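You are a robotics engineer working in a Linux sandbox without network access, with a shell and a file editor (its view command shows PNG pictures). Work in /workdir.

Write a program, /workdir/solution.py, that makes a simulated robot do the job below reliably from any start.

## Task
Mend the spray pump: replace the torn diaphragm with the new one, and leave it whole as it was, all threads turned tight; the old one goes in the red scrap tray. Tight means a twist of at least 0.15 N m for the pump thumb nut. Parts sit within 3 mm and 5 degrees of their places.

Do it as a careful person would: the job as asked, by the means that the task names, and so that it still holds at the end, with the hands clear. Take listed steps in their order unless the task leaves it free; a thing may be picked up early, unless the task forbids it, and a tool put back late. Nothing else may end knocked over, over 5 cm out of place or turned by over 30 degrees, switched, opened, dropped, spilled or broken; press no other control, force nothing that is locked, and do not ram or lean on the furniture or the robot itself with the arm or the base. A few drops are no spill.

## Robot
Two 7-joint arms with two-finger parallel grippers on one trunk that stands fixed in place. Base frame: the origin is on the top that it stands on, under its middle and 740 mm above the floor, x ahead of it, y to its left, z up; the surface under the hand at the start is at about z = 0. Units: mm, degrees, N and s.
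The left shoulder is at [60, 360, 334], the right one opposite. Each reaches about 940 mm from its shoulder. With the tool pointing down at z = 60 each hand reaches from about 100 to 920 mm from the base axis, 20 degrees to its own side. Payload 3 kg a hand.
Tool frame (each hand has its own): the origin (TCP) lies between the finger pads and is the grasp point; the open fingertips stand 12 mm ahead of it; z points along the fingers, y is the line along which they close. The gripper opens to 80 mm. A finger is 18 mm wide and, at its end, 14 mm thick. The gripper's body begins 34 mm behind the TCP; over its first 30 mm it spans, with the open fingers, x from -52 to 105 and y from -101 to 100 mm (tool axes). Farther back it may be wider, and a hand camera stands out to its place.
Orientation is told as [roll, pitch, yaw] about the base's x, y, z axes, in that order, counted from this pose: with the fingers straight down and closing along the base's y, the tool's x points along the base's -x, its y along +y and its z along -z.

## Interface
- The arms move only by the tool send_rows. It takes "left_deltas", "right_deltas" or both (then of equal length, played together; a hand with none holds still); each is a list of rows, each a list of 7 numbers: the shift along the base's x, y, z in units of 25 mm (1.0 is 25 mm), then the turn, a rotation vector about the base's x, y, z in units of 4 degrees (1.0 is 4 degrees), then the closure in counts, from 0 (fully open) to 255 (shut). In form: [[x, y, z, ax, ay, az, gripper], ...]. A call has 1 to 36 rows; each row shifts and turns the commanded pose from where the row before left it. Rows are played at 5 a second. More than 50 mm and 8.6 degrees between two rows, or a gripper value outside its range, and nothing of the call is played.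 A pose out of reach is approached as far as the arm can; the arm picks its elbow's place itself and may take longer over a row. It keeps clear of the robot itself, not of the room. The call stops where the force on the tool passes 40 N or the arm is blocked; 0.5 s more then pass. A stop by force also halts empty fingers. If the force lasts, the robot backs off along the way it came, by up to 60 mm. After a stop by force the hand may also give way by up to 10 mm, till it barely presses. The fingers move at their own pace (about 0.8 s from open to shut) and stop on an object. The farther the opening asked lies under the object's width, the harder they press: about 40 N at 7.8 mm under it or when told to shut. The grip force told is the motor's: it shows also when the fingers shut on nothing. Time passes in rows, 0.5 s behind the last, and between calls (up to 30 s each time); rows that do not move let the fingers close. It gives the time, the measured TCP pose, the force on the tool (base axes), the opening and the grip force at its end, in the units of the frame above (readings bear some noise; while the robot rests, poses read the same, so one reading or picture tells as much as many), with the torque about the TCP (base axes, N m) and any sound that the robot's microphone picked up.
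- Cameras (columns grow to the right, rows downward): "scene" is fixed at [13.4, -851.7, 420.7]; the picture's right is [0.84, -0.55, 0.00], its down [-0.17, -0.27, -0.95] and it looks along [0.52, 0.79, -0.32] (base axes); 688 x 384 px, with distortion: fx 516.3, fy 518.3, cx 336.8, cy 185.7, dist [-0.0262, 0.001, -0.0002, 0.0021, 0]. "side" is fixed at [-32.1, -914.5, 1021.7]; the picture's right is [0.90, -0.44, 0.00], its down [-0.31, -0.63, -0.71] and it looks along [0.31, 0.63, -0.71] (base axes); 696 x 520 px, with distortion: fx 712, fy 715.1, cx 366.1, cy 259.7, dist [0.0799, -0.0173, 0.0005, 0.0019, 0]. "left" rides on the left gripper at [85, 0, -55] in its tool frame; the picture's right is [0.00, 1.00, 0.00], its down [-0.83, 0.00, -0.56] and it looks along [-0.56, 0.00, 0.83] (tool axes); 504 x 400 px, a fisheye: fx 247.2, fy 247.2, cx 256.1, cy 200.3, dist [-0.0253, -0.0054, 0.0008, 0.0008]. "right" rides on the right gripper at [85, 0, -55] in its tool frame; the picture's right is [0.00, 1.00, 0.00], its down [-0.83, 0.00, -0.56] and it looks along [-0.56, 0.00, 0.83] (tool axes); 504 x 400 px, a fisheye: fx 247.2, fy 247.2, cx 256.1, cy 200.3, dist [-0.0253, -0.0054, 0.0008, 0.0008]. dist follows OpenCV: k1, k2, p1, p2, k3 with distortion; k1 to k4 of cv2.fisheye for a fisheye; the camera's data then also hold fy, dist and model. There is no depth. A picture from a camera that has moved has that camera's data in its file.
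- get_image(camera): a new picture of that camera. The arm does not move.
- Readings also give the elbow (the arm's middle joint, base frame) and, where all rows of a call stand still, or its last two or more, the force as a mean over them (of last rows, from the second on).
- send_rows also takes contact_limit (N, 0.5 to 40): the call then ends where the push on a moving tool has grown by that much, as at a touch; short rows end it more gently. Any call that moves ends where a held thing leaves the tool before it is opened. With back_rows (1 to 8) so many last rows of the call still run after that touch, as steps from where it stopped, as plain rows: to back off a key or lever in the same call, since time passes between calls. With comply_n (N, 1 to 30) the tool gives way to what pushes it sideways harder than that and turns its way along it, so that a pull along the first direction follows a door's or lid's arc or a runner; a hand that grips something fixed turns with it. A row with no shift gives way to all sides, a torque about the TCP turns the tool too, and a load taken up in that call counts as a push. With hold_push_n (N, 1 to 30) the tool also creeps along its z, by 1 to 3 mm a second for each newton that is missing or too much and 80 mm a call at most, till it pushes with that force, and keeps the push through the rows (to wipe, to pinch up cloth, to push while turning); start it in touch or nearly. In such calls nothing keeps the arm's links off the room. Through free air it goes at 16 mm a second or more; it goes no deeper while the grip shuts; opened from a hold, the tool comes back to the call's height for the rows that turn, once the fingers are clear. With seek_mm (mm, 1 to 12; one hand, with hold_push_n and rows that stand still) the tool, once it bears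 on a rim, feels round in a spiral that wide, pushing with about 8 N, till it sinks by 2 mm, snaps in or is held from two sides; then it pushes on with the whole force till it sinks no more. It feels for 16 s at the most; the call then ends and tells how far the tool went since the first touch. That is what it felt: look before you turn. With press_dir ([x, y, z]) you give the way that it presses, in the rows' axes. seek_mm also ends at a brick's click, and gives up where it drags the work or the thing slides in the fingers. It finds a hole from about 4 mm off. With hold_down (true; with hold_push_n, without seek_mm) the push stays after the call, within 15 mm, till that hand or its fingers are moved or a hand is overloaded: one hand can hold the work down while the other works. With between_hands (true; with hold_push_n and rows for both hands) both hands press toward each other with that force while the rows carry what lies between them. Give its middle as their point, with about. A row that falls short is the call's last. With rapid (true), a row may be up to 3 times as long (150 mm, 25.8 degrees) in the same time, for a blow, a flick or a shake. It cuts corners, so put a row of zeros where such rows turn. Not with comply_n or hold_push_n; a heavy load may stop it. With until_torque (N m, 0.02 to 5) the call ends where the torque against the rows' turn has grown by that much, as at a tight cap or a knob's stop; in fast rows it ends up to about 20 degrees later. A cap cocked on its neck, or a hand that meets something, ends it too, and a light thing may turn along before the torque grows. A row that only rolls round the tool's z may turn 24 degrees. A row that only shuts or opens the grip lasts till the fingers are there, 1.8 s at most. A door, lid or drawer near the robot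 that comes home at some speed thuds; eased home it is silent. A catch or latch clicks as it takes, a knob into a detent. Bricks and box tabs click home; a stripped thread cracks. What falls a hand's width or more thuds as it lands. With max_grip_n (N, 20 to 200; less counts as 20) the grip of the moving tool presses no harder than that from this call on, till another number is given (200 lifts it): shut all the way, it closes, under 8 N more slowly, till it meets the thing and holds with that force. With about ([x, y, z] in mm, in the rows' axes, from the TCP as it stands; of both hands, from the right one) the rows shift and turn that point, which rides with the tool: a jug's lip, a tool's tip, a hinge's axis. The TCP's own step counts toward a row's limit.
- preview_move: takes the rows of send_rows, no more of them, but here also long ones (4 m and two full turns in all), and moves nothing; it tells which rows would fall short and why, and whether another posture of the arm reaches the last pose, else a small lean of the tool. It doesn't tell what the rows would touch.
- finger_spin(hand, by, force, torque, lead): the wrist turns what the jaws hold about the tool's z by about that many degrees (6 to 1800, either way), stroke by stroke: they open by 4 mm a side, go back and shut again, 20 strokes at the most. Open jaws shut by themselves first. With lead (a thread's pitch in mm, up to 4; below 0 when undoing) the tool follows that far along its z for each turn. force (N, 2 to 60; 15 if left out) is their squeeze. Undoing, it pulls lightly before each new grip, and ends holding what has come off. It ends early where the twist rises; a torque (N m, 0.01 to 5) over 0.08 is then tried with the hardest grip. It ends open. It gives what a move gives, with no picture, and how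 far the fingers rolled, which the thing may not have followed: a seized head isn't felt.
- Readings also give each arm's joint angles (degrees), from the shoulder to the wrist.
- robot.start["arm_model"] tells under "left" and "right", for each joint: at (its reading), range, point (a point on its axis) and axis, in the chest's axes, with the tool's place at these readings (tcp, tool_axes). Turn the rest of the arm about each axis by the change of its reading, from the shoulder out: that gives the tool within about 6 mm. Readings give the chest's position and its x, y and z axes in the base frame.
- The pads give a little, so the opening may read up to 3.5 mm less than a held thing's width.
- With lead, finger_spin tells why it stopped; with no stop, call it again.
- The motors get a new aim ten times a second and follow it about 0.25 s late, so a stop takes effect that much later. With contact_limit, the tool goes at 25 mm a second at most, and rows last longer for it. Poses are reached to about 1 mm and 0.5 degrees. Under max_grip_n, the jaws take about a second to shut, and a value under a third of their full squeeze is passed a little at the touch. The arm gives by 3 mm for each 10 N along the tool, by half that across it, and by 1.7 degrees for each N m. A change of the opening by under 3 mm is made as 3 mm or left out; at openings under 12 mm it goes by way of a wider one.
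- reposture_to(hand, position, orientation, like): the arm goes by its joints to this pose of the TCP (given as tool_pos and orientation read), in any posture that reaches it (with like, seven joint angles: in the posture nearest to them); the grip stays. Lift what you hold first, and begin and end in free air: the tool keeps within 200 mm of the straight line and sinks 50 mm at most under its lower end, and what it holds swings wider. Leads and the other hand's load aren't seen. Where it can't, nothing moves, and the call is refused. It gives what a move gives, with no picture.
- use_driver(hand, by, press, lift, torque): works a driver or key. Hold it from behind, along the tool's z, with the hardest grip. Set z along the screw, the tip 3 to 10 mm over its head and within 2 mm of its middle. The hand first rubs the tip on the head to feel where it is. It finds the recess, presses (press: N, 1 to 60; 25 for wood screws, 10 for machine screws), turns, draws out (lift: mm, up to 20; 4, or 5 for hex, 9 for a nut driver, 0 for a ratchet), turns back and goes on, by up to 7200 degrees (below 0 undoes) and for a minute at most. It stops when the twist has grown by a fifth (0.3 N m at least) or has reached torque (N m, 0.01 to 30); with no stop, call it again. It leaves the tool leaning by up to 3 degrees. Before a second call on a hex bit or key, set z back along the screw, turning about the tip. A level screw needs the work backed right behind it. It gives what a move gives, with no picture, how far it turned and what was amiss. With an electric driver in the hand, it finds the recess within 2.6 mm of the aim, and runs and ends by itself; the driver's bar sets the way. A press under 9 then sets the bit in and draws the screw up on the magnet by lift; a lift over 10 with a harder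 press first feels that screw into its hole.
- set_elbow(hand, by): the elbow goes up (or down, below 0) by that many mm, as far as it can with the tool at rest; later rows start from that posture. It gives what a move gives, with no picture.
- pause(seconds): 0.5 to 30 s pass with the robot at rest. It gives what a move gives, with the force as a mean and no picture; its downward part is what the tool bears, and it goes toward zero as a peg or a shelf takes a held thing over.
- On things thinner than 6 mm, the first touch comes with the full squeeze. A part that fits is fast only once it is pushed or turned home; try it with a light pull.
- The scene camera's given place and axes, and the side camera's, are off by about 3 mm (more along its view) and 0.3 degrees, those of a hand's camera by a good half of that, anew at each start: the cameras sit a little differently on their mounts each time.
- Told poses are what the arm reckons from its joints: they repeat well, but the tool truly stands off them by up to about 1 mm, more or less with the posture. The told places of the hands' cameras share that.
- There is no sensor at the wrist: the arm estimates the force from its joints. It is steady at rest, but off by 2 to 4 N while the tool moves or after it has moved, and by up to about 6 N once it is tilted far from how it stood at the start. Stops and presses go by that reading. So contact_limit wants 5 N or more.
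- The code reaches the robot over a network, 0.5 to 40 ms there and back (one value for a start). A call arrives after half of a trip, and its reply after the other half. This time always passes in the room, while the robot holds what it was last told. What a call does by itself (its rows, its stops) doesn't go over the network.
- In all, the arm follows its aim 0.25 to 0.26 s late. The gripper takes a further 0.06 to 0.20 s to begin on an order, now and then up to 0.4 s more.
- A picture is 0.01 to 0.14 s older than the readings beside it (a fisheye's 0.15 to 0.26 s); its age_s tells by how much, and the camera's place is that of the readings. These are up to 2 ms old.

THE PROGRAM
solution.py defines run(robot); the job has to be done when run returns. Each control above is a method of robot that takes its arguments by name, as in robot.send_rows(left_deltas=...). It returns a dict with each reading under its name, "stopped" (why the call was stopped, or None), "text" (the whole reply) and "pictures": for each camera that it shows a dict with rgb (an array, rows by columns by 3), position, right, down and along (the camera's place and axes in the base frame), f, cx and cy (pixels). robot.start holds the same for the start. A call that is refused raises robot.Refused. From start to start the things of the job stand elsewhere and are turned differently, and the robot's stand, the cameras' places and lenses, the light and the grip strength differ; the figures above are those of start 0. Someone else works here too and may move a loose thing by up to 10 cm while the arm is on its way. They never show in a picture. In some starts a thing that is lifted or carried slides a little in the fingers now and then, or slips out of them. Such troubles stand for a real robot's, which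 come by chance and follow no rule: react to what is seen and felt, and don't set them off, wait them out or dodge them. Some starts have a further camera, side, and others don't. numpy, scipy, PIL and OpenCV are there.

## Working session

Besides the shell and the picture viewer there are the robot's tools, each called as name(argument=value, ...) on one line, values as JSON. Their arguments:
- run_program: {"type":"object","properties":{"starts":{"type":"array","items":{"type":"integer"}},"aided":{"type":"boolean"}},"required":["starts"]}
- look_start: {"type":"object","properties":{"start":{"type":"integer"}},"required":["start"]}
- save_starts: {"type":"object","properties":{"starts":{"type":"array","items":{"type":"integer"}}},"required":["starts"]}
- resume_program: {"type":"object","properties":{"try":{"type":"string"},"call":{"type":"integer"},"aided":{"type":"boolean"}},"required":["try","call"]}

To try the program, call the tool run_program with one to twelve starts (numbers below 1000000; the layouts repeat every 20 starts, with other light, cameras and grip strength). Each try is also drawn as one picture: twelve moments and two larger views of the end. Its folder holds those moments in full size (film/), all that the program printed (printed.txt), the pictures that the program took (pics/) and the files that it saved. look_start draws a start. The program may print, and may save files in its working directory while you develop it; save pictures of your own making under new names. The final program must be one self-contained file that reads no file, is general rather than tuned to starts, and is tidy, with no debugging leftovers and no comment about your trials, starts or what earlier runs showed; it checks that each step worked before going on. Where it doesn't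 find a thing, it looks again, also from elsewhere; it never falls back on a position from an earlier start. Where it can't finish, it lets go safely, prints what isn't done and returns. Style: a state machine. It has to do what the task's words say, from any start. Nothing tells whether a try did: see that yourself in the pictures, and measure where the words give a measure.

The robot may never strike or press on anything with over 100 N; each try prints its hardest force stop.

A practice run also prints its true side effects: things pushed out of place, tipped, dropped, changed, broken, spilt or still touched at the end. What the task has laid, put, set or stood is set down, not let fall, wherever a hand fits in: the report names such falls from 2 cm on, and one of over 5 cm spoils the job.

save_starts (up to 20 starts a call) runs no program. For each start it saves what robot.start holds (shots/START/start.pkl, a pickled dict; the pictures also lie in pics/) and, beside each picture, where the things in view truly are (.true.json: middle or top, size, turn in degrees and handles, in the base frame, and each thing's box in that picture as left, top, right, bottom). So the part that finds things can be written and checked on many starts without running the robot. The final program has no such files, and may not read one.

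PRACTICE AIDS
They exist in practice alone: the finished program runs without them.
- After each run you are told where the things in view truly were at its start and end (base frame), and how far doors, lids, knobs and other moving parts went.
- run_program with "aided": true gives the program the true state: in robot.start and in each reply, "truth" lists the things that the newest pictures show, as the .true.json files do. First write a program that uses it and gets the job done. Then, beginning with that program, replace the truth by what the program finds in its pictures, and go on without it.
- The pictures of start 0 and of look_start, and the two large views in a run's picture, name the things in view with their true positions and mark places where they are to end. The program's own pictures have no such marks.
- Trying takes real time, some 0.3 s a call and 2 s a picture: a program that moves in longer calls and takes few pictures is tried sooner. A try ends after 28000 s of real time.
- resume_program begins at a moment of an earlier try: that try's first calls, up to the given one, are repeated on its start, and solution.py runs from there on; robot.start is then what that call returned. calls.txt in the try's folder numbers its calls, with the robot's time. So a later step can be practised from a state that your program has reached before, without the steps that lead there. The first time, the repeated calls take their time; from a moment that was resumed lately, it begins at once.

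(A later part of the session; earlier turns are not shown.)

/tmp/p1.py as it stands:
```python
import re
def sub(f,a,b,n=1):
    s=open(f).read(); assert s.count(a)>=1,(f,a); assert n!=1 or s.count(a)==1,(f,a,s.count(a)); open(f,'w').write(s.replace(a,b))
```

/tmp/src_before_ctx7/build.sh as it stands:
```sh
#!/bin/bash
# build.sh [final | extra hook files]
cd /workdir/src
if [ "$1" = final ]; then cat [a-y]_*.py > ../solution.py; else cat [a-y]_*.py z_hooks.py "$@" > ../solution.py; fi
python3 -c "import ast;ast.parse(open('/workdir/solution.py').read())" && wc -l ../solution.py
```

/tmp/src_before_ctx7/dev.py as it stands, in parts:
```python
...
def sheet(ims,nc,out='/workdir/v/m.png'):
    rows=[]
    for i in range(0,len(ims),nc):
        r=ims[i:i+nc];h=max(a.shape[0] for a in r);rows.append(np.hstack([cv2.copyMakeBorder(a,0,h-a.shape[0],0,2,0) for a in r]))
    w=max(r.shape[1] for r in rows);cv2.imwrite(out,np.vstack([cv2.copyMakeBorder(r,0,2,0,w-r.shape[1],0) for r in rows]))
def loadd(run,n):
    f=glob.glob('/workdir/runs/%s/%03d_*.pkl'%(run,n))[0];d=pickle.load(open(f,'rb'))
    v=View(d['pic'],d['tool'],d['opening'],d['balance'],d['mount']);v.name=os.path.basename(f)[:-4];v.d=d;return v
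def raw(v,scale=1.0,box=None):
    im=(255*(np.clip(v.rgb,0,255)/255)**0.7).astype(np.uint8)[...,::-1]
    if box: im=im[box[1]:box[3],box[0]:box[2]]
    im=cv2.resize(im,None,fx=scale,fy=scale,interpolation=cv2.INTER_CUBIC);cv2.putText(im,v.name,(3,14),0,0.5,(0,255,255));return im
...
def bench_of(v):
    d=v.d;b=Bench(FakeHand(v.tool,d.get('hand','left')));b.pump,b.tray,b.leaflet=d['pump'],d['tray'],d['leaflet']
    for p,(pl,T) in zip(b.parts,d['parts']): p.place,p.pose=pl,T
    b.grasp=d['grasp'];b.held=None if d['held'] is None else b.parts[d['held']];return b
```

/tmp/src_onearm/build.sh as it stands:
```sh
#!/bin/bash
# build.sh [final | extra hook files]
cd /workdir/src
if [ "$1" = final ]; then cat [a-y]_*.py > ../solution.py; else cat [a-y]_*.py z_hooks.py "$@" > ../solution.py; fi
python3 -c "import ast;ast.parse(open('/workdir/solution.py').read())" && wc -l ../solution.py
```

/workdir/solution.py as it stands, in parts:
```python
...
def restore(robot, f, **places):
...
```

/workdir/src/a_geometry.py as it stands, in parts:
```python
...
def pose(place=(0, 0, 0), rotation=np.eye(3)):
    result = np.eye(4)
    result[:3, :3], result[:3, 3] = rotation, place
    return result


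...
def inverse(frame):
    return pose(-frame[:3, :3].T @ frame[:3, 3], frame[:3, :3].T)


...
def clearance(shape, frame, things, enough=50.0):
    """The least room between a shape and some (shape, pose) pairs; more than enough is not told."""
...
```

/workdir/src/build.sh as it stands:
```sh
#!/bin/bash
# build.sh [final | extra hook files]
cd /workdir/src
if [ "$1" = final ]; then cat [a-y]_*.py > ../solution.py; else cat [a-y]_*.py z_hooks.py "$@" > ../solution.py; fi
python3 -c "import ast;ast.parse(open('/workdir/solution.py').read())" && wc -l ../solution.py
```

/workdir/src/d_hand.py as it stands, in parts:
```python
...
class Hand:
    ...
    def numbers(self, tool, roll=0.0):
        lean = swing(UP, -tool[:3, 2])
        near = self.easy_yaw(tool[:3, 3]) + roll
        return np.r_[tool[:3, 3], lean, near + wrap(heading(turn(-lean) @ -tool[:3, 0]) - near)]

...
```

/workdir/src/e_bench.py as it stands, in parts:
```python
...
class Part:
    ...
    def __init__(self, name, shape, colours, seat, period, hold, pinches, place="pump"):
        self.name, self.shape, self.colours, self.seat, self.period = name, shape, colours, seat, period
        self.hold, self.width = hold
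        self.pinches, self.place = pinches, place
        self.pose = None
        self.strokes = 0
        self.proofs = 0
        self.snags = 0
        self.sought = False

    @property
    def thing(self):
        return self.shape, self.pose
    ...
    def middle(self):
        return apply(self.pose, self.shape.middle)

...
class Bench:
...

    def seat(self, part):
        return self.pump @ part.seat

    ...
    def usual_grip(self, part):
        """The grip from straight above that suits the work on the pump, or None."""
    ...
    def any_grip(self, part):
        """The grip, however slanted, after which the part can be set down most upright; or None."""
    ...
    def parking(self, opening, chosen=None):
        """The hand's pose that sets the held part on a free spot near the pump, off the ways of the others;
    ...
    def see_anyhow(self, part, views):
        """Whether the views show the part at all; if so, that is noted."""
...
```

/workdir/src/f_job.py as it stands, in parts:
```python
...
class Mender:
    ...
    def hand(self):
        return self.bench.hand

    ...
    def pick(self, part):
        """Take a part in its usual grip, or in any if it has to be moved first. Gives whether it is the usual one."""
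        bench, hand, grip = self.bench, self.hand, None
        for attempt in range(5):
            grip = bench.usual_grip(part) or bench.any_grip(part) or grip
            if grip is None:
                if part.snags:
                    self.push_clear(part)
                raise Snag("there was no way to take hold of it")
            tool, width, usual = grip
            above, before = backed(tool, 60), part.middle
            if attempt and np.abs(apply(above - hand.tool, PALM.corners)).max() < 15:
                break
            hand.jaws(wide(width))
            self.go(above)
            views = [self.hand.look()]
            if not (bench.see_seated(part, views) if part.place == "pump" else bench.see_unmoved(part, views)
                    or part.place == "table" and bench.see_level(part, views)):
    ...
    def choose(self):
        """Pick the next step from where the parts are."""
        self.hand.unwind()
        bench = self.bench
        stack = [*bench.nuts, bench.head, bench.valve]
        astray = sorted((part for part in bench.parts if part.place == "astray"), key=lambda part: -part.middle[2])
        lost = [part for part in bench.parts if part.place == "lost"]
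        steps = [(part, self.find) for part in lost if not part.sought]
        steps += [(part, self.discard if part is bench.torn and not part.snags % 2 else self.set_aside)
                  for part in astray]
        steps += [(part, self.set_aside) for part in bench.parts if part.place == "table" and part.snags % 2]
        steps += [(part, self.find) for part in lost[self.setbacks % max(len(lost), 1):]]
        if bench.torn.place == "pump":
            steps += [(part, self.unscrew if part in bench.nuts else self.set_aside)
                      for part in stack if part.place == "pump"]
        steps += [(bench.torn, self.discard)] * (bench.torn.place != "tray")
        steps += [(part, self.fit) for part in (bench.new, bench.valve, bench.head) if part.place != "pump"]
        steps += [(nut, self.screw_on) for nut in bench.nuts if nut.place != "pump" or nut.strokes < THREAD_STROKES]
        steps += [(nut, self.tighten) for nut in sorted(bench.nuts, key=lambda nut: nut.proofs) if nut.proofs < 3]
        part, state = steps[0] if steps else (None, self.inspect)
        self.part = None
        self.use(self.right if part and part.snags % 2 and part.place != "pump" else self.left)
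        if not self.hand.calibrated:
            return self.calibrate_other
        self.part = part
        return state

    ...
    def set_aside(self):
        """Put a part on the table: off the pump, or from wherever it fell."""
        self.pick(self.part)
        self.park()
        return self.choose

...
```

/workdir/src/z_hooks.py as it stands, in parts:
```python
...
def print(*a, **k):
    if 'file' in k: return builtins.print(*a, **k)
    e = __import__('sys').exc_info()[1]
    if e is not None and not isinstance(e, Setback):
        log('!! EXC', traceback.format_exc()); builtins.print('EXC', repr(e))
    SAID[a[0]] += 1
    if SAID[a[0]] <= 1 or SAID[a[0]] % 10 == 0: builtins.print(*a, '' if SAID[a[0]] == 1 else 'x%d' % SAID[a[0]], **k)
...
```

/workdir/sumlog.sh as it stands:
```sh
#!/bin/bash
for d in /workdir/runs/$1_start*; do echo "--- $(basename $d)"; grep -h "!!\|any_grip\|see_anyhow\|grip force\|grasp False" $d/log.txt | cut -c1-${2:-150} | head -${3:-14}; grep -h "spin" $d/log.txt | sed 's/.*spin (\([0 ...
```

View /workdir/v/m.png

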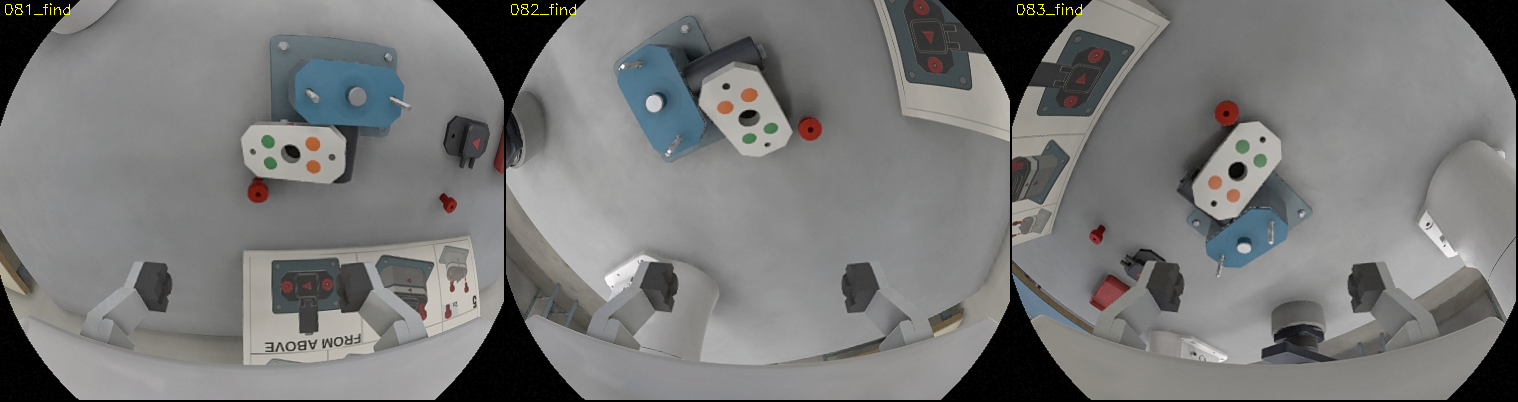

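```bash
cd /workdir/src; cat > /tmp/e2.py <<'EOF'
exec(open('/tmp/p1.py').read())
sub('e_bench.py','''        self.sought = False

    @property
    def thing''','''        self.sought = self.in_the_way = False

    @property
    def thing''')
sub('e_bench.py','''    def seat(self, part):
''','''    def neighbours(self, part):
        """The parts that stand on the table less than a finger's room from this one."""
        return [other for other in self.parts if other is not part and other.place == "table"
                and clearance(other.shape, other.pose, [part.thing]) < 30]

    def seat(self, part):
''')
sub('f_job.py','''            if grip is None:
                if part.snags:
''','''            if grip is None:
                for other in bench.neighbours(part):
                    other.in_the_way = True
                if part.snags:
''')
sub('f_job.py','''        astray = sorted((part for part in bench.parts if part.place == "astray"), key=lambda part: -part.middle[2])
''','''        astray = sorted((part for part in bench.parts if part.place == "astray"),
                        key=lambda part: (part.snags // 2, -part.middle[2]))
''')
sub('f_job.py','''        steps = [(part, self.find) for part in lost if not part.sought]
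''','''        steps = [(part, self.set_aside) for part in bench.parts if part.place == "table" and part.in_the_way]
        steps += [(part, self.find) for part in lost if not part.sought]
''')
sub('f_job.py','''        """Put a part on the table: off the pump, or from wherever it fell."""
''','''        """Put a part on a free spot of the table: off the pump, out of the way, or from wherever it fell."""
        self.part.in_the_way = False
''')
EOF
python3 /tmp/e2.py
cat > x_exp2.txt <<'EOF'
def run(robot):
    m = restore(robot, '043_start67/083_find.pkl')
    b = m.bench
    b.valve.place = 'lost'
    b.nuts[0].strokes = b.nuts[1].strokes = -9
    m.make_room = m.choose
    m.run()
EOF
./build.sh x_load.txt x_exp2.txt; grep -n " 67[01]\.[0-9] s" ../runs/043_start67/calls.txt | head -5
```

```text
1972 ../solution.py
577:577 670.0 s send_rows
578:578 671.0 s pause
579:579 671.0 s get_image
```

```bash
cd /workdir/src; cat > /tmp/e3.py <<'EOF'
exec(open('/tmp/p1.py').read())
a='''        steps = [(part, self.set_aside) for part in bench.parts if part.place == "table" and part.in_the_way]
        steps += [(part, self.find) for part in lost if not part.sought]
'''
b='''        steps = [(part, self.find) for part in lost if not part.sought]
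        steps += [(part, self.set_aside) for part in bench.parts if part.place == "table" and part.in_the_way]
'''
sub('f_job.py',a,b)
EOF
python3 /tmp/e3.py; ./build.sh x_load.txt x_exp2.txt
```

```text
1972 ../solution.py
```

resume_program(try="043_start67", call=579, aided=true)

```text
start 67: the program ran to its end; ended at 1108 s after 311 calls; force stops 0; side effects: none; picture: runs/046_start67/film.png
truly, at the start (base frame, mm): new diaphragm middle [295.0, -321.0, 7.0], turned 141.0 degrees; valve plate middle [230.0, -100.0, 51.0], turned -90.0 degrees; pump head middle [237.0, -100.0, 67.0], turned -90.0 degrees; pump thumb nut middle [230.0, -62.0, 76.0], turned -90.0 degrees; pump thumb nut middle [230.0, -138.0, 76.0], turned -90.0 degrees; torn diaphragm middle [230.0, -100.0, 48.0], turned -90.0 degrees; red scrap tray top [250.0, 280.0, 4.0], turned -90.0 degrees; pump leaflet middle [543.0, 3.0, 133.0], turned -92.0 degrees
truly, at the end (base frame, mm): new diaphragm middle [230.0, -100.0, 48.0], turned 90.0 degrees; valve plate middle [230.0, -100.0, 51.0], turned -90.0 degrees; pump head middle [236.0, -100.0, 67.0], turned -90.0 degrees; pump thumb nut middle [230.0, -62.0, 76.0], turned -136.0 degrees; pump thumb nut middle [230.0, -138.0, 76.0], turned 93.0 degrees; torn diaphragm middle [235.0, 281.0, 11.0], turned -92.0 degrees; red scrap tray top [250.0, 280.0, 4.0], turned -90.0 degrees; pump leaflet middle [543.0, 3.0, 133.0], turned -92.0 degrees
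The pump is mended and the torn diaphragm lies in the tray.
```

```bash
cd /workdir/runs; grep -v "touch\|parking" 046_start67/log.txt | cut -c1-150 | head -50
```

```text
  671.6 == find valve plate lost 
  686.7   #3 see_unmoved outlet thumb nut True ag 0.88 table [ 335.  -180.8    0.4] yaw 176.3 tilt 0.0
  686.7   #3 see_seated valve plate False ag 0.30 lost [-0.1  0.   0.2  1.3 -0.8  0.5]
  686.7   #3 see_anyhow valve plate True ag 0.36 astray [267.  -25.4   4.2] yaw -61.3 tilt 3.9
  708.1   #8 see_seated valve plate False ag 0.23 lost [ 1.   0.  -2.   7.7 -0.6  0.2]
  708.1   #8 see_anyhow valve plate True ag 0.63 astray [266.3 -24.8   4.2] yaw -61.4 tilt 3.9
  708.1 == set_aside valve plate astray 
  708.1   any_grip (array([254.8,  -2.6,  17.3,  -5.3,  -0.7,   0. , -61.4]), 54, 'slant', 0)
  718.0   #9 see_unmoved valve plate True ag 0.99 astray [266.6 -25.1   4. ] yaw -61.3 tilt 4.2
  718.0   any_grip (array([255.4,  -3.5,  19.4,  -0.9,   1.7,   0. , -61.4]), 54, 'slant', 0)
  721.4   #10 see_unmoved valve plate True ag 0.94 astray [266.5 -24.7   4. ] yaw -61.3 tilt 4.2
  721.4   any_grip (array([255.3,  -3.1,  19.4,  -0.9,   1.7,   0. , -61.4]), 54, 'slant', 0)
  727.6   grip force 38.7
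  730.1   #11 grasp True ag 0.99 [-24.5   0.   15.3] up [  4.   -0.3 -57.2] yaw 0.2 op 53.2
  738.4   #12 grasp True ag 0.95 [-24.5   0.   15.3] up [  4.   -0.3 -57.2] yaw 0.3 op 53.2
  747.5   #13 see_unmoved valve plate True ag 0.95 table [ 275.4 -256.4    0.5] yaw -90.5 tilt 0.2
  747.5 == fit valve plate table 
  750.7   #14 see_unmoved valve plate True ag 0.95 table [ 275.5 -256.1    0.4] yaw -90.5 tilt 0.2
  756.3   #15 see_unmoved valve plate True ag 1.00 table [ 275.5 -255.9    0.6] yaw -90.5 tilt 0.2
  760.5   #16 grasp True ag 0.96 [ 0.2  0.1 14.2] up [  0.4   0.1 -57.3] yaw -0.1 op 53.2
  766.2   #17 grasp True ag 0.88 [ 0.2  0.1 14.2] up [  0.3   0.2 -57.3] yaw -0.2 op 53.2
  776.3   #18 see_seated valve plate True ag 0.99 pump [ 0.3 -0.3  0.3  0.1 -0.3  0.2]
  776.3 == fit pump head table 
  780.6   #19 see_unmoved pump head True ag 1.00 table [269.  105.1  -0.1] yaw -90.0 tilt 0.0
  786.2   #20 see_unmoved pump head True ag 0.89 table [269.1 105.2   0.2] yaw -90.1 tilt 0.1
  790.2   #21 grasp True ag 0.90 [27.2 -0.  14.1] up [  0.2   0.1 -57.3] yaw -0.2 op 53.2
  796.1   #22 grasp True ag 0.85 [27.2 -0.  14.1] up [  0.2   0.1 -57.3] yaw -0.3 op 53.2
  805.1   #23 see_seated pump head True ag 0.82 pump [ 0.4 -0.2 -0.1 -0.1 -0.   0.1]
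  805.1 == screw_on inlet thumb nut table 
  810.4   #24 see_unmoved inlet thumb nut True ag 0.91 table [364.2  88.8  -0.1] yaw -151.2 tilt 0.0
  816.0   #25 see_unmoved inlet thumb nut True ag 0.93 table [364.1  89.    0.3] yaw -154.9 tilt 0.0
  819.8   #26 grasp True ag 0.84 [ 0.5  0.  23.8] up [  0.7  -0.1 -57.3] yaw 68.6 op 20.9
  825.9   #27 grasp True ag 0.86 [ 0.7  0.  23.8] up [  0.3   0.  -57.3] yaw 68.7 op 20.9
  893.3   #28 see_seated inlet thumb nut True ag 0.92 pump [ 0.1 -0.3  0.3  0.   0.1 -0. ]
  893.3 == screw_on outlet thumb nut table 
  900.9   #29 see_unmoved outlet thumb nut True ag 0.92 table [ 335.3 -181.1   -0.1] yaw 176.0 tilt 0.0
  906.5   #30 see_unmoved outlet thumb nut True ag 0.92 table [ 335.3 -180.6    0.3] yaw -177.6 tilt 0.0
  910.0   #31 grasp True ag 0.85 [ 0.7  0.1 24.1] up [  0.6  -0.1 -57.3] yaw 99.8 op 21.3
  915.8   #32 grasp True ag 0.88 [ 1.1 -0.  24. ] up [  0.2   0.2 -57.3] yaw 99.7 op 21.3
  983.2   #33 see_seated outlet thumb nut True ag 0.82 pump [ 0.2  0.   0.7 -0.1  0.  -0.2]
  983.2 == tighten inlet thumb nut pump 
  992.5   #34 see_seated inlet thumb nut True ag 0.88 pump [ 0.3  0.5  0.2  0.2 -0.2  0. ]
 1012.9   spin (270.0, 'the twist at the wrist rose to the torque asked for')
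 1012.9   grip 0.0 nuts [-129.0, 11.0]
 1018.2   #35 see_seated inlet thumb nut True ag 0.89 pump [ 0.1 -0.2  0.1  0.4 -0.  -0.1]
 1018.2 == tighten outlet thumb nut pump 
 1022.4   #36 see_seated outlet thumb nut True ag 0.85 pump [ 0.1  0.3  0.5  0.5 -0.1  0.1]
 1043.4   spin (277.0, 'the twist at the wrist rose to the torque asked for')
 1043.4   grip 0.0 nuts [-129.0, 96.0]
 1048.8   #37 see_seated outlet thumb nut True ag 0.86 pump [ 0.2  0.7 -0.4  0.2  0.   0.2]
```

```bash
cd /workdir/src; cat > /tmp/b.py <<'EOF'
import sys;sys.path.insert(0,'/workdir/src')
from dev import *
v=loadd('043_start67',83);b=bench_of(v)
b.see_anyhow(b.valve,[loadd('043_start67',n) for n in (81,82,83)])
print(b.valve.place,b.valve.middle,'grip',b.any_grip(b.valve) is not None,[p.name for p in b.neighbours(b.valve)])
nut=b.nuts[1]
g=b.usual_grip(nut) or b.any_grip(nut);print('nut grip',g and (b.hand.numbers(g.tool),g.usual))
b.held,b.grasp,nut.place=nut,inverse(g.tool)@nut.pose,'hand'
goal=b.parking(39);nut.pose,nut.place,b.held=goal@b.grasp,'table',None;print('parked',nut.pose[:3,3])
g=b.any_grip(b.valve);print('valve grip',g and b.hand.numbers(g.tool))
EOF
python3 /tmp/b.py; sed -i 's/SALT3/SALT4/' x_drop.txt; ./build.sh
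```

```text
astray [ 289.21 -147.27   27.04] grip False ['outlet thumb nut']
nut grip (array([ 335.19, -180.85,   24.45,    0.  ,   -0.  ,    0.  ,  -18.03]), True)
parked [335. -30.   0.]
valve grip [ 291.37 -171.58   22.58   25.06    0.3    -0.    -84.85]
1946 ../solution.py
```

run_program(starts=[79,80,81,82,83,84,85,86,87,89,92,93], aided=true)

```text
start 79: the program ran to its end; ended at 823 s after 590 calls; force stops 0; side effects: none; picture: runs/047_start79/film.png
truly, at the start (base frame, mm): new diaphragm middle [430.0, -296.0, 7.0], turned -152.0 degrees; valve plate middle [280.0, -50.0, 51.0], turned -90.0 degrees; pump head middle [287.0, -50.0, 67.0], turned -90.0 degrees; pump thumb nut middle [280.0, -12.0, 76.0], turned -90.0 degrees; pump thumb nut middle [280.0, -88.0, 76.0], turned -90.0 degrees; torn diaphragm middle [280.0, -50.0, 48.0], turned -90.0 degrees; red scrap tray top [300.0, 330.0, 4.0], turned -90.0 degrees; pump leaflet middle [656.0, -10.0, 133.0], turned -91.0 degrees
truly, at the end (base frame, mm): new diaphragm middle [280.0, -50.0, 48.0], turned -90.0 degrees; valve plate middle [280.0, -51.0, 51.0], turned -90.0 degrees; pump head middle [287.0, -50.0, 67.0], turned -90.0 degrees; pump thumb nut middle [280.0, -12.0, 76.0], turned -147.0 degrees; pump thumb nut middle [280.0, -88.0, 76.0], turned 99.0 degrees; torn diaphragm middle [316.0, 330.0, 11.0], turned -90.0 degrees; red scrap tray top [302.0, 330.0, 4.0], turned -90.0 degrees; pump leaflet middle [656.0, -10.0, 133.0], turned -91.0 degrees
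set_aside, pump head: it slipped out of the fingers 
The pump is mended and the torn diaphragm lies in the tray.

start 80: the program ran to its end; ended at 928 s after 630 calls; force stops 0; side effects: none; picture: runs/047_start80/film.png
truly, at the start (base frame, mm): new diaphragm middle [237.0, -223.0, 7.0], turned -100.0 degrees; valve plate middle [330.0, -100.0, 51.0], turned -90.0 degrees; pump head middle [337.0, -100.0, 67.0], turned -90.0 degrees; pump thumb nut middle [330.0, -62.0, 76.0], turned -90.0 degrees; pump thumb nut middle [330.0, -138.0, 76.0], turned -90.0 degrees; torn diaphragm middle [330.0, -100.0, 48.0], turned -90.0 degrees; red scrap tray top [350.0, 280.0, 4.0], turned -90.0 degrees; pump leaflet middle [670.0, -202.0, 133.0], turned -87.0 degrees; scrap tray middle [350.0, 280.0, 11.0], turned -90.0 degrees
truly, at the end (base frame, mm): new diaphragm middle [330.0, -100.0, 48.0], turned -90.0 degrees; valve plate middle [330.0, -100.0, 51.0], turned -90.0 degrees; pump head middle [336.0, -100.0, 67.0], turned -90.0 degrees; pump thumb nut middle [330.0, -62.0, 76.0], turned -128.0 degrees; pump thumb nut middle [330.0, -138.0, 76.0], turned 76.0 degrees; torn diaphragm middle [364.0, 262.0, 11.0], turned -90.0 degrees; red scrap tray top [350.0, 280.0, 4.0], turned -90.0 degrees; pump leaflet middle [670.0, -202.0, 133.0], turned -87.0 degrees
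fit, valve plate: it is not where it was 
screw_on, outlet thumb nut: it slipped out of the fingers 
The pump is mended and the torn diaphragm lies in the tray.

start 81: the program ran to its end; ended at 860 s after 562 calls; force stops 0; side effects: none; picture: runs/047_start81/film.png
truly, at the start (base frame, mm): new diaphragm middle [283.0, -249.0, 7.0], turned -80.0 degrees; valve plate middle [330.0, -100.0, 51.0], turned -90.0 degrees; pump head middle [336.0, -100.0, 67.0], turned -90.0 degrees; pump thumb nut middle [330.0, -62.0, 76.0], turned -90.0 degrees; pump thumb nut middle [330.0, -138.0, 76.0], turned -90.0 degrees; torn diaphragm middle [330.0, -100.0, 48.0], turned -90.0 degrees; red scrap tray top [350.0, 280.0, 4.0], turned -90.0 degrees; pump leaflet middle [615.0, -119.0, 133.0], turned -103.0 degrees; scrap tray middle [350.0, 280.0, 11.0], turned -90.0 degrees
truly, at the end (base frame, mm): new diaphragm middle [330.0, -101.0, 48.0], turned -90.0 degrees; valve plate middle [330.0, -100.0, 51.0], turned -90.0 degrees; pump head middle [336.0, -101.0, 67.0], turned -90.0 degrees; pump thumb nut middle [330.0, -62.0, 76.0], turned -135.0 degrees; pump thumb nut middle [330.0, -138.0, 76.0], turned 95.0 degrees; torn diaphragm middle [365.0, 262.0, 11.0], turned -90.0 degrees; red scrap tray top [350.0, 280.0, 4.0], turned -90.0 degrees; pump leaflet middle [615.0, -119.0, 133.0], turned -103.0 degrees
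The pump is mended and the torn diaphragm lies in the tray.

start 82: the program ran to its end; ended at 782 s after 529 calls; force stops 0; side effects: none; picture: runs/047_start82/film.png
truly, at the start (base frame, mm): new diaphragm middle [213.0, -217.0, 7.0], turned 85.0 degrees; valve plate middle [330.0, 0.0, 51.0], turned -90.0 degrees; pump head middle [337.0, 0.0, 67.0], turned -90.0 degrees; pump thumb nut middle [330.0, 38.0, 76.0], turned -90.0 degrees; pump thumb nut middle [330.0, -38.0, 76.0], turned -90.0 degrees; torn diaphragm middle [330.0, 0.0, 48.0], turned -90.0 degrees; red scrap tray top [350.0, 380.0, 4.0], turned -90.0 degrees; pump leaflet middle [697.0, 55.0, 133.0], turned -86.0 degrees; scrap tray middle [350.0, 380.0, 11.0], turned -90.0 degrees
truly, at the end (base frame, mm): new diaphragm middle [330.0, 0.0, 48.0], turned 90.0 degrees; valve plate middle [330.0, 0.0, 51.0], turned -90.0 degrees; pump head middle [337.0, 0.0, 67.0], turned -90.0 degrees; pump thumb nut middle [330.0, 38.0, 76.0], turned 91.0 degrees; pump thumb nut middle [330.0, -38.0, 76.0], turned 106.0 degrees; torn diaphragm middle [364.0, 380.0, 11.0], turned -90.0 degrees; red scrap tray top [350.0, 380.0, 4.0], turned -90.0 degrees; pump leaflet middle [697.0, 55.0, 133.0], turned -86.0 degrees
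The pump is mended and the torn diaphragm lies in the tray.

start 83: the program ran to its end; ended at 838 s after 608 calls; force stops 0; side effects: none; picture: runs/047_start83/film.png
truly, at the start (base frame, mm): new diaphragm middle [250.0, -388.0, 7.0], turned 64.0 degrees; valve plate middle [230.0, -150.0, 51.0], turned -90.0 degrees; pump head middle [237.0, -150.0, 67.0], turned -90.0 degrees; pump thumb nut middle [230.0, -112.0, 76.0], turned -90.0 degrees; pump thumb nut middle [230.0, -188.0, 76.0], turned -90.0 degrees; torn diaphragm middle [230.0, -150.0, 48.0], turned -90.0 degrees; red scrap tray top [250.0, 230.0, 4.0], turned -90.0 degrees; pump leaflet middle [477.0, -38.0, 133.0], turned -95.0 degrees
truly, at the end (base frame, mm): new diaphragm middle [230.0, -150.0, 48.0], turned 90.0 degrees; valve plate middle [231.0, -150.0, 51.0], turned -90.0 degrees; pump head middle [236.0, -151.0, 67.0], turned -90.0 degrees; pump thumb nut middle [230.0, -112.0, 76.0], turned 92.0 degrees; pump thumb nut middle [230.0, -188.0, 76.0], turned 130.0 degrees; torn diaphragm middle [265.0, 230.0, 11.0], turned -90.0 degrees; red scrap tray top [251.0, 229.0, 4.0], turned -90.0 degrees; pump leaflet middle [477.0, -38.0, 133.0], turned -95.0 degrees
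set_aside, pump head: it slipped out of the fingers 
The pump is mended and the torn diaphragm lies in the tray.

start 84: the program ran to its end; ended at 847 s after 586 calls; force stops 0; side effects: none; picture: runs/047_start84/film.png
truly, at the start (base frame, mm): new diaphragm middle [317.0, -338.0, 7.0], turned 128.0 degrees; valve plate middle [280.0, -150.0, 51.0], turned -90.0 degrees; pump head middle [286.0, -150.0, 67.0], turned -90.0 degrees; pump thumb nut middle [280.0, -112.0, 76.0], turned -90.0 degrees; pump thumb nut middle [280.0, -188.0, 76.0], turned -90.0 degrees; torn diaphragm middle [280.0, -150.0, 48.0], turned -90.0 degrees; red scrap tray top [300.0, 230.0, 4.0], turned -90.0 degrees; pump leaflet middle [535.0, -223.0, 133.0], turned -88.0 degrees; scrap tray middle [300.0, 230.0, 11.0], turned -90.0 degrees
truly, at the end (base frame, mm): new diaphragm middle [279.0, -150.0, 48.0], turned 90.0 degrees; valve plate middle [279.0, -150.0, 51.0], turned -90.0 degrees; pump head middle [287.0, -150.0, 67.0], turned -90.0 degrees; pump thumb nut middle [280.0, -112.0, 76.0], turned 59.0 degrees; pump thumb nut middle [280.0, -188.0, 76.0], turned 88.0 degrees; torn diaphragm middle [315.0, 212.0, 11.0], turned -90.0 degrees; red scrap tray top [301.0, 229.0, 4.0], turned -90.0 degrees; pump leaflet middle [535.0, -223.0, 133.0], turned -88.0 degrees
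fit, new diaphragm: it slipped out of the fingers 
fit, valve plate: it slipped out of the fingers 
The pump is mended and the torn diaphragm lies in the tray.

start 85: the program ran to its end; ended at 760 s after 525 calls; force stops 0; side effects: none; picture: runs/047_start85/film.png
truly, at the start (base frame, mm): new diaphragm middle [264.0, -322.0, 7.0], turned -71.0 degrees; valve plate middle [330.0, -100.0, 51.0], turned -90.0 degrees; pump head middle [337.0, -100.0, 67.0], turned -90.0 degrees; pump thumb nut middle [330.0, -62.0, 76.0], turned -90.0 degrees; pump thumb nut middle [330.0, -138.0, 76.0], turned -90.0 degrees; torn diaphragm middle [330.0, -100.0, 48.0], turned -90.0 degrees; red scrap tray top [350.0, 280.0, 4.0], turned -90.0 degrees; pump leaflet middle [609.0, -45.0, 133.0], turned -92.0 degrees
truly, at the end (base frame, mm): new diaphragm middle [330.0, -100.0, 48.0], turned -90.0 degrees; valve plate middle [331.0, -101.0, 51.0], turned -90.0 degrees; pump head middle [337.0, -101.0, 67.0], turned -90.0 degrees; pump thumb nut middle [330.0, -62.0, 76.0], turned 97.0 degrees; pump thumb nut middle [330.0, -138.0, 76.0], turned 111.0 degrees; torn diaphragm middle [365.0, 280.0, 11.0], turned -90.0 degrees; red scrap tray top [350.0, 280.0, 4.0], turned -90.0 degrees; pump leaflet middle [609.0, -45.0, 133.0], turned -92.0 degrees
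The pump is mended and the torn diaphragm lies in the tray.

start 86: the program ran to its end; ended at 846 s after 547 calls; force stops 0; side effects: none; picture: runs/047_start86/film.png
truly, at the start (base frame, mm): new diaphragm middle [282.0, -297.0, 7.0], turned 52.0 degrees; valve plate middle [330.0, -100.0, 51.0], turned -90.0 degrees; pump head middle [337.0, -100.0, 67.0], turned -90.0 degrees; pump thumb nut middle [330.0, -62.0, 76.0], turned -90.0 degrees; pump thumb nut middle [330.0, -138.0, 76.0], turned -90.0 degrees; torn diaphragm middle [330.0, -100.0, 48.0], turned -90.0 degrees; red scrap tray top [350.0, 280.0, 4.0], turned -90.0 degrees; pump leaflet middle [569.0, -177.0, 133.0], turned -100.0 degrees; scrap tray middle [350.0, 280.0, 11.0], turned -90.0 degrees
truly, at the end (base frame, mm): new diaphragm middle [330.0, -100.0, 48.0], turned 90.0 degrees; valve plate middle [330.0, -101.0, 51.0], turned -90.0 degrees; pump head middle [337.0, -100.0, 67.0], turned -90.0 degrees; pump thumb nut middle [330.0, -62.0, 76.0], turned 85.0 degrees; pump thumb nut middle [330.0, -138.0, 76.0], turned -179.0 degrees; torn diaphragm middle [364.0, 262.0, 11.0], turned -90.0 degrees; red scrap tray top [350.0, 280.0, 4.0], turned -90.0 degrees; pump leaflet middle [569.0, -177.0, 133.0], turned -100.0 degrees
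The pump is mended and the torn diaphragm lies in the tray.

start 87: the program ran to its end; ended at 792 s after 523 calls; force stops 0; side effects: none; picture: runs/047_start87/film.png
truly, at the start (base frame, mm): new diaphragm middle [295.0, -321.0, 7.0], turned 141.0 degrees; valve plate middle [230.0, -100.0, 51.0], turned -90.0 degrees; pump head middle [237.0, -100.0, 67.0], turned -90.0 degrees; pump thumb nut middle [230.0, -62.0, 76.0], turned -90.0 degrees; pump thumb nut middle [230.0, -138.0, 76.0], turned -90.0 degrees; torn diaphragm middle [230.0, -100.0, 48.0], turned -90.0 degrees; red scrap tray top [250.0, 280.0, 4.0], turned -90.0 degrees; pump leaflet middle [543.0, 3.0, 133.0], turned -92.0 degrees
truly, at the end (base frame, mm): new diaphragm middle [230.0, -100.0, 48.0], turned 90.0 degrees; valve plate middle [229.0, -101.0, 51.0], turned -90.0 degrees; pump head middle [237.0, -100.0, 67.0], turned -90.0 degrees; pump thumb nut middle [230.0, -62.0, 76.0], turned 89.0 degrees; pump thumb nut middle [230.0, -138.0, 76.0], turned 89.0 degrees; torn diaphragm middle [264.0, 279.0, 11.0], turned -89.0 degrees; red scrap tray top [251.0, 279.0, 4.0], turned -90.0 degrees; pump leaflet middle [543.0, 3.0, 133.0], turned -92.0 degrees
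The pump is mended and the torn diaphragm lies in the tray.

start 89: the program ran to its end; ended at 796 s after 567 calls; force stops 0; side effects: none; picture: runs/047_start89/film.png
truly, at the start (base frame, mm): new diaphragm middle [253.0, -253.0, 7.0], turned 64.0 degrees; valve plate middle [230.0, -100.0, 51.0], turned -90.0 degrees; pump head middle [237.0, -100.0, 67.0], turned -90.0 degrees; pump thumb nut middle [230.0, -62.0, 76.0], turned -90.0 degrees; pump thumb nut middle [230.0, -138.0, 76.0], turned -90.0 degrees; torn diaphragm middle [230.0, -100.0, 48.0], turned -90.0 degrees; red scrap tray top [250.0, 280.0, 4.0], turned -90.0 degrees; pump leaflet middle [559.0, 17.0, 133.0], turned -88.0 degrees
truly, at the end (base frame, mm): new diaphragm middle [231.0, -100.0, 48.0], turned 90.0 degrees; valve plate middle [230.0, -101.0, 51.0], turned -90.0 degrees; pump head middle [236.0, -101.0, 67.0], turned -90.0 degrees; pump thumb nut middle [230.0, -62.0, 76.0], turned 90.0 degrees; pump thumb nut middle [230.0, -138.0, 76.0], turned 3.0 degrees; torn diaphragm middle [263.0, 279.0, 11.0], turned -90.0 degrees; red scrap tray top [251.0, 279.0, 4.0], turned -90.0 degrees; pump leaflet middle [559.0, 17.0, 133.0], turned -88.0 degrees
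The pump is mended and the torn diaphragm lies in the tray.

start 92: the program ran to its end; ended at 784 s after 570 calls; force stops 0; side effects: none; picture: runs/047_start92/film.png
truly, at the start (base frame, mm): new diaphragm middle [205.0, -279.0, 7.0], turned -120.0 degrees; valve plate middle [230.0, -100.0, 51.0], turned -90.0 degrees; pump head middle [237.0, -100.0, 67.0], turned -90.0 degrees; pump thumb nut middle [230.0, -62.0, 76.0], turned -90.0 degrees; pump thumb nut middle [230.0, -138.0, 76.0], turned -90.0 degrees; torn diaphragm middle [230.0, -100.0, 48.0], turned -90.0 degrees; red scrap tray top [250.0, 280.0, 4.0], turned -90.0 degrees; pump leaflet middle [550.0, -34.0, 133.0], turned -99.0 degrees
truly, at the end (base frame, mm): new diaphragm middle [230.0, -100.0, 48.0], turned 90.0 degrees; valve plate middle [230.0, -101.0, 51.0], turned -90.0 degrees; pump head middle [237.0, -101.0, 67.0], turned -90.0 degrees; pump thumb nut middle [230.0, -62.0, 76.0], turned 92.0 degrees; pump thumb nut middle [230.0, -138.0, 76.0], turned 4.0 degrees; torn diaphragm middle [263.0, 279.0, 11.0], turned -89.0 degrees; red scrap tray top [251.0, 279.0, 4.0], turned -90.0 degrees; pump leaflet middle [550.0, -34.0, 133.0], turned -99.0 degrees
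The pump is mended and the torn diaphragm lies in the tray.

start 93: the program ran to its end; ended at 810 s after 565 calls; force stops 0; side effects: none; picture: runs/047_start93/film.png
truly, at the start (base frame, mm): new diaphragm middle [165.0, -236.0, 7.0], turned -114.0 degrees; valve plate middle [280.0, -150.0, 51.0], turned -90.0 degrees; pump head middle [287.0, -150.0, 67.0], turned -90.0 degrees; pump thumb nut middle [280.0, -112.0, 76.0], turned -90.0 degrees; pump thumb nut middle [280.0, -188.0, 76.0], turned -90.0 degrees; torn diaphragm middle [280.0, -150.0, 48.0], turned -90.0 degrees; red scrap tray top [300.0, 230.0, 4.0], turned -90.0 degrees; pump leaflet middle [579.0, -274.0, 133.0], turned -71.0 degrees
truly, at the end (base frame, mm): new diaphragm middle [280.0, -151.0, 48.0], turned 90.0 degrees; valve plate middle [280.0, -151.0, 51.0], turned -90.0 degrees; pump head middle [287.0, -150.0, 67.0], turned -90.0 degrees; pump thumb nut middle [280.0, -112.0, 76.0], turned 53.0 degrees; pump thumb nut middle [280.0, -188.0, 76.0], turned 118.0 degrees; torn diaphragm middle [314.0, 212.0, 11.0], turned -89.0 degrees; red scrap tray top [300.0, 230.0, 4.0], turned -90.0 degrees; pump leaflet middle [579.0, -274.0, 133.0], turned -71.0 degrees
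unscrew, outlet thumb nut: it slipped out of the fingers 
The pump is mended and the torn diaphragm lies in the tray.
```

```bash
cd /workdir/src; ./build.sh final; cd ..; awk 'length>120{print FILENAME": "FNR": "length}' solution.py; python3 - <<'EOF'
import ast,re,collections
s=open('/workdir/solution.py').read();t=ast.parse(s)
words=collections.Counter(re.findall(r'[A-Za-z_]\w*',s))
names=set()
for n in ast.walk(t):
    if isinstance(n,(ast.FunctionDef,ast.ClassDef)): names.add(n.name)
    elif isinstance(n,ast.Name) and isinstance(n.ctx,ast.Store): names.add(n.id)
    elif isinstance(n,ast.Attribute) and isinstance(n.ctx,ast.Store): names.add(n.attr)
    elif isinstance(n,ast.alias): names.add(n.asname or n.name)
    elif isinstance(n,ast.arg): names.add(n.arg)
print('used once:',sorted(n for n in names if words[n]<2))
EOF
grep -n "truth\|open(\|pickle" solution.py; ./sumlog.sh 047 140 8
```

```text
1866 ../solution.py
solution.py: 889: 124
solution.py: 921: 122
solution.py: 1059: 121
solution.py: 1060: 121
solution.py: 1085: 121
solution.py: 1115: 130
solution.py: 1160: 121
used once: ['suppress']
--- 047_start79
   41.3   grip force 44.1
  246.2   !! stop stopped in row 6 (left hand): the held thing left the tool; the commanded pose is now the measured one [332.8  19.   95.9]
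  246.2 !! SETBACK it slipped out of the fingers
  262.3   #21 see_anyhow pump head True ag 0.23 astray [338.9  20.4   3.6] yaw -90.3 tilt 6.7
  281.0   #24 see_anyhow inlet thumb nut True ag 0.24 astray [391.3  18.5   6.5] yaw -111.7 tilt 75.5
  281.0   any_grip (array([ 341.2,   20.4,   25. ,   -0. ,    5. ,    0. , -180.3]), 45, 'slant', 0)
  286.8   any_grip (array([ 340.7,   20.3,   24.7,    0.1,    5. ,   -0. , -180.4]), 45, 'slant', 0)
  310.4   any_grip (array([ 396. ,   41.6,   17.7,  -19.6,    4. ,    0. , -101.5]), 21, 'slant', 0)
420 '),22 ,278 ,21 ,2 ,
--- 047_start80
   42.3   grip force 39.9
  357.3 !! SETBACK it is not where it was
  370.8   #37 see_anyhow valve plate True ag 0.99 table [460.4  38.7   0.6] yaw -89.3 tilt 0.1
  392.9   #42 see_anyhow valve plate True ag 0.96 table [460.6  38.8   0.4] yaw -89.4 tilt 0.0
  564.8   !! stop stopped in row 4 (left hand): the held thing left the tool; the commanded pose is now the measured one [410.   -0.2  99.4]
  564.8 !! SETBACK it slipped out of the fingers
  580.7   #63 see_anyhow outlet thumb nut True ag 0.90 table [410.1   0.3   0.4] yaw -57.2 tilt 0.0
278 ,304 ,59 ,90 '),63 ,90 '),90 '),90 '),22 ,2 ,
--- 047_start81
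   41.1   grip force 41.5
277 ,269 ,90 '),90 '),90 '),60 ,90 '),12 ,90 '),90 '),90 '),90 '),12 ,
--- 047_start82
   42.1   grip force 41.3
420 '),296 ,277 ,1 ,22 ,
--- 047_start83
   37.6   grip force 41.0
  250.5   !! stop stopped in row 12 (left hand): the held thing left the tool; the commanded pose is now the measured one [282.7  33.9  34.5
  250.5 !! SETBACK it slipped out of the fingers
  267.7   #21 see_anyhow pump head True ag 0.94 table [289.5  65.4   0.4] yaw -114.6 tilt 0.0
  344.0   any_grip (array([ 250.1, -386. ,   18.8,  -12. ,    9. ,    0. , -126.5]), 14.6, 'slant', 0)
  351.5   !! stop out of reach [ 259.8 -362.3   94.9] ['the arm would meet the other arm'] [41.8, 58.5, 40.8, 81.9, -30.6, 44.1, -40.2]
  356.8   any_grip (array([ 251.8, -385.3,   19.1,  -12.1,    8.9,    0. , -126.4]), 14.6, 'slant', 0)
  460.8   !! unwind [-56.4, -29.4, 129.0, 127.5, 36.9, 39.7, -43.7]
271 ,269 ,90 '),2 ,90 '),12 ,
--- 047_start84
   38.7   grip force 39.2
  353.4   !! stop stopped in row 4 (left hand): the held thing left the tool; the commanded pose is now the measured one [ 303.9 -273.6   95
  353.4 !! SETBACK it slipped out of the fingers
  366.3   #34 see_anyhow new diaphragm True ag 0.99 table [ 310.6 -305.5    0.2] yaw -60.9 tilt 0.1
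  420.0   !! stop stopped in row 1 (left hand): the held thing left the tool; the commanded pose is now the measured one [438.9 324.4  97.7]
  420.0 !! SETBACK it slipped out of the fingers
  436.8   #45 see_anyhow valve plate True ag 0.89 table [437.8 329.7   0.7] yaw -90.6 tilt 0.1
277 ,269 ,90 '),1 ,90 '),11 ,
--- 047_start85
   38.6   grip force 42.1
277 ,304 ,90 '),12 ,11 ,
--- 047_start86
   41.7   grip force 37.4
393 ,341 ,90 '),22 ,90 '),90 '),90 '),52 ,63 ,
--- 047_start87
   42.6   grip force 44.6
334 ,277 ,90 '),11 ,90 '),11 ,
--- 047_start89
   38.6   grip force 43.7
277 ,277 ,90 '),11 ,22 ,
--- 047_start92
   37.8   grip force 38.5
  346.1   any_grip (array([ 208.8, -277.7,   19.1,  -10.7,   10.5,    0. , -134.2]), 14.6, 'slant', 0)
  354.0   any_grip (array([ 206.6, -276.7,   19.3,  -11.8,    9.2,    0. , -128. ]), 14.6, 'slant', 0)
  357.9   any_grip (array([ 206.6, -276.9,   19.4,  -12.2,    8.8,    0. , -126. ]), 14.6, 'slant', 0)
277 ,277 ,22 ,21 ,
--- 047_start93
   39.2   grip force 35.6
  227.4   !! stop stopped in row 16 (left hand): the held thing left the tool; the commanded pose is now the measured one [380.5  75.  107.3
  227.4 !! SETBACK it slipped out of the fingers
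  244.1   #16 see_anyhow outlet thumb nut True ag 0.92 table [374.1  59.9   0.3] yaw -103.9 tilt 0.0
  342.7   any_grip (array([ 162. , -238.8,   21. ,    1. ,   25. ,   -0. , -182.2]), 14.6, 'slant', 0)
  349.6   any_grip (array([ 163.1, -236.3,   20.6,   -2.3,   19.9,    0. , -173.8]), 14.6, 'slant', 0)
  353.8   any_grip (array([ 164.2, -236.1,   21.1,    1. ,   25. ,   -0. , -182.6]), 14.6, 'slant', 0)
  358.1   any_grip (array([ 162.7, -236.2,   20.9,   -0.6,   20. ,    0. , -178.5]), 14.6, 'slant', 0)
277 ,365 ,22 ,1 ,
```

```bash
cd /workdir; python3 - <<'EOF'
import cv2,numpy as np,sys
sys.path.insert(0,'/workdir/src')
from dev import *
a=cv2.imread('/workdir/shots/0/pics/000_side.png') if os.path.exists('/workdir/shots/0/pics/000_side.png') else None
import glob
fs=sorted(glob.glob('/workdir/runs/047_start81/*_fit.pkl'))[:4]
ims=[]
for f in fs:
    v=loadd('047_start81',int(os.path.basename(f)[:3]));ims.append(raw(v,1.5,(90,20,430,330)))
v=loadd('047_start81',1);ims.append(raw(v,1.3))
v=loadd('047_start81',2);ims.append(raw(v,1.3))
sheet(ims,3)
EOF
```

```text
(no output)
```

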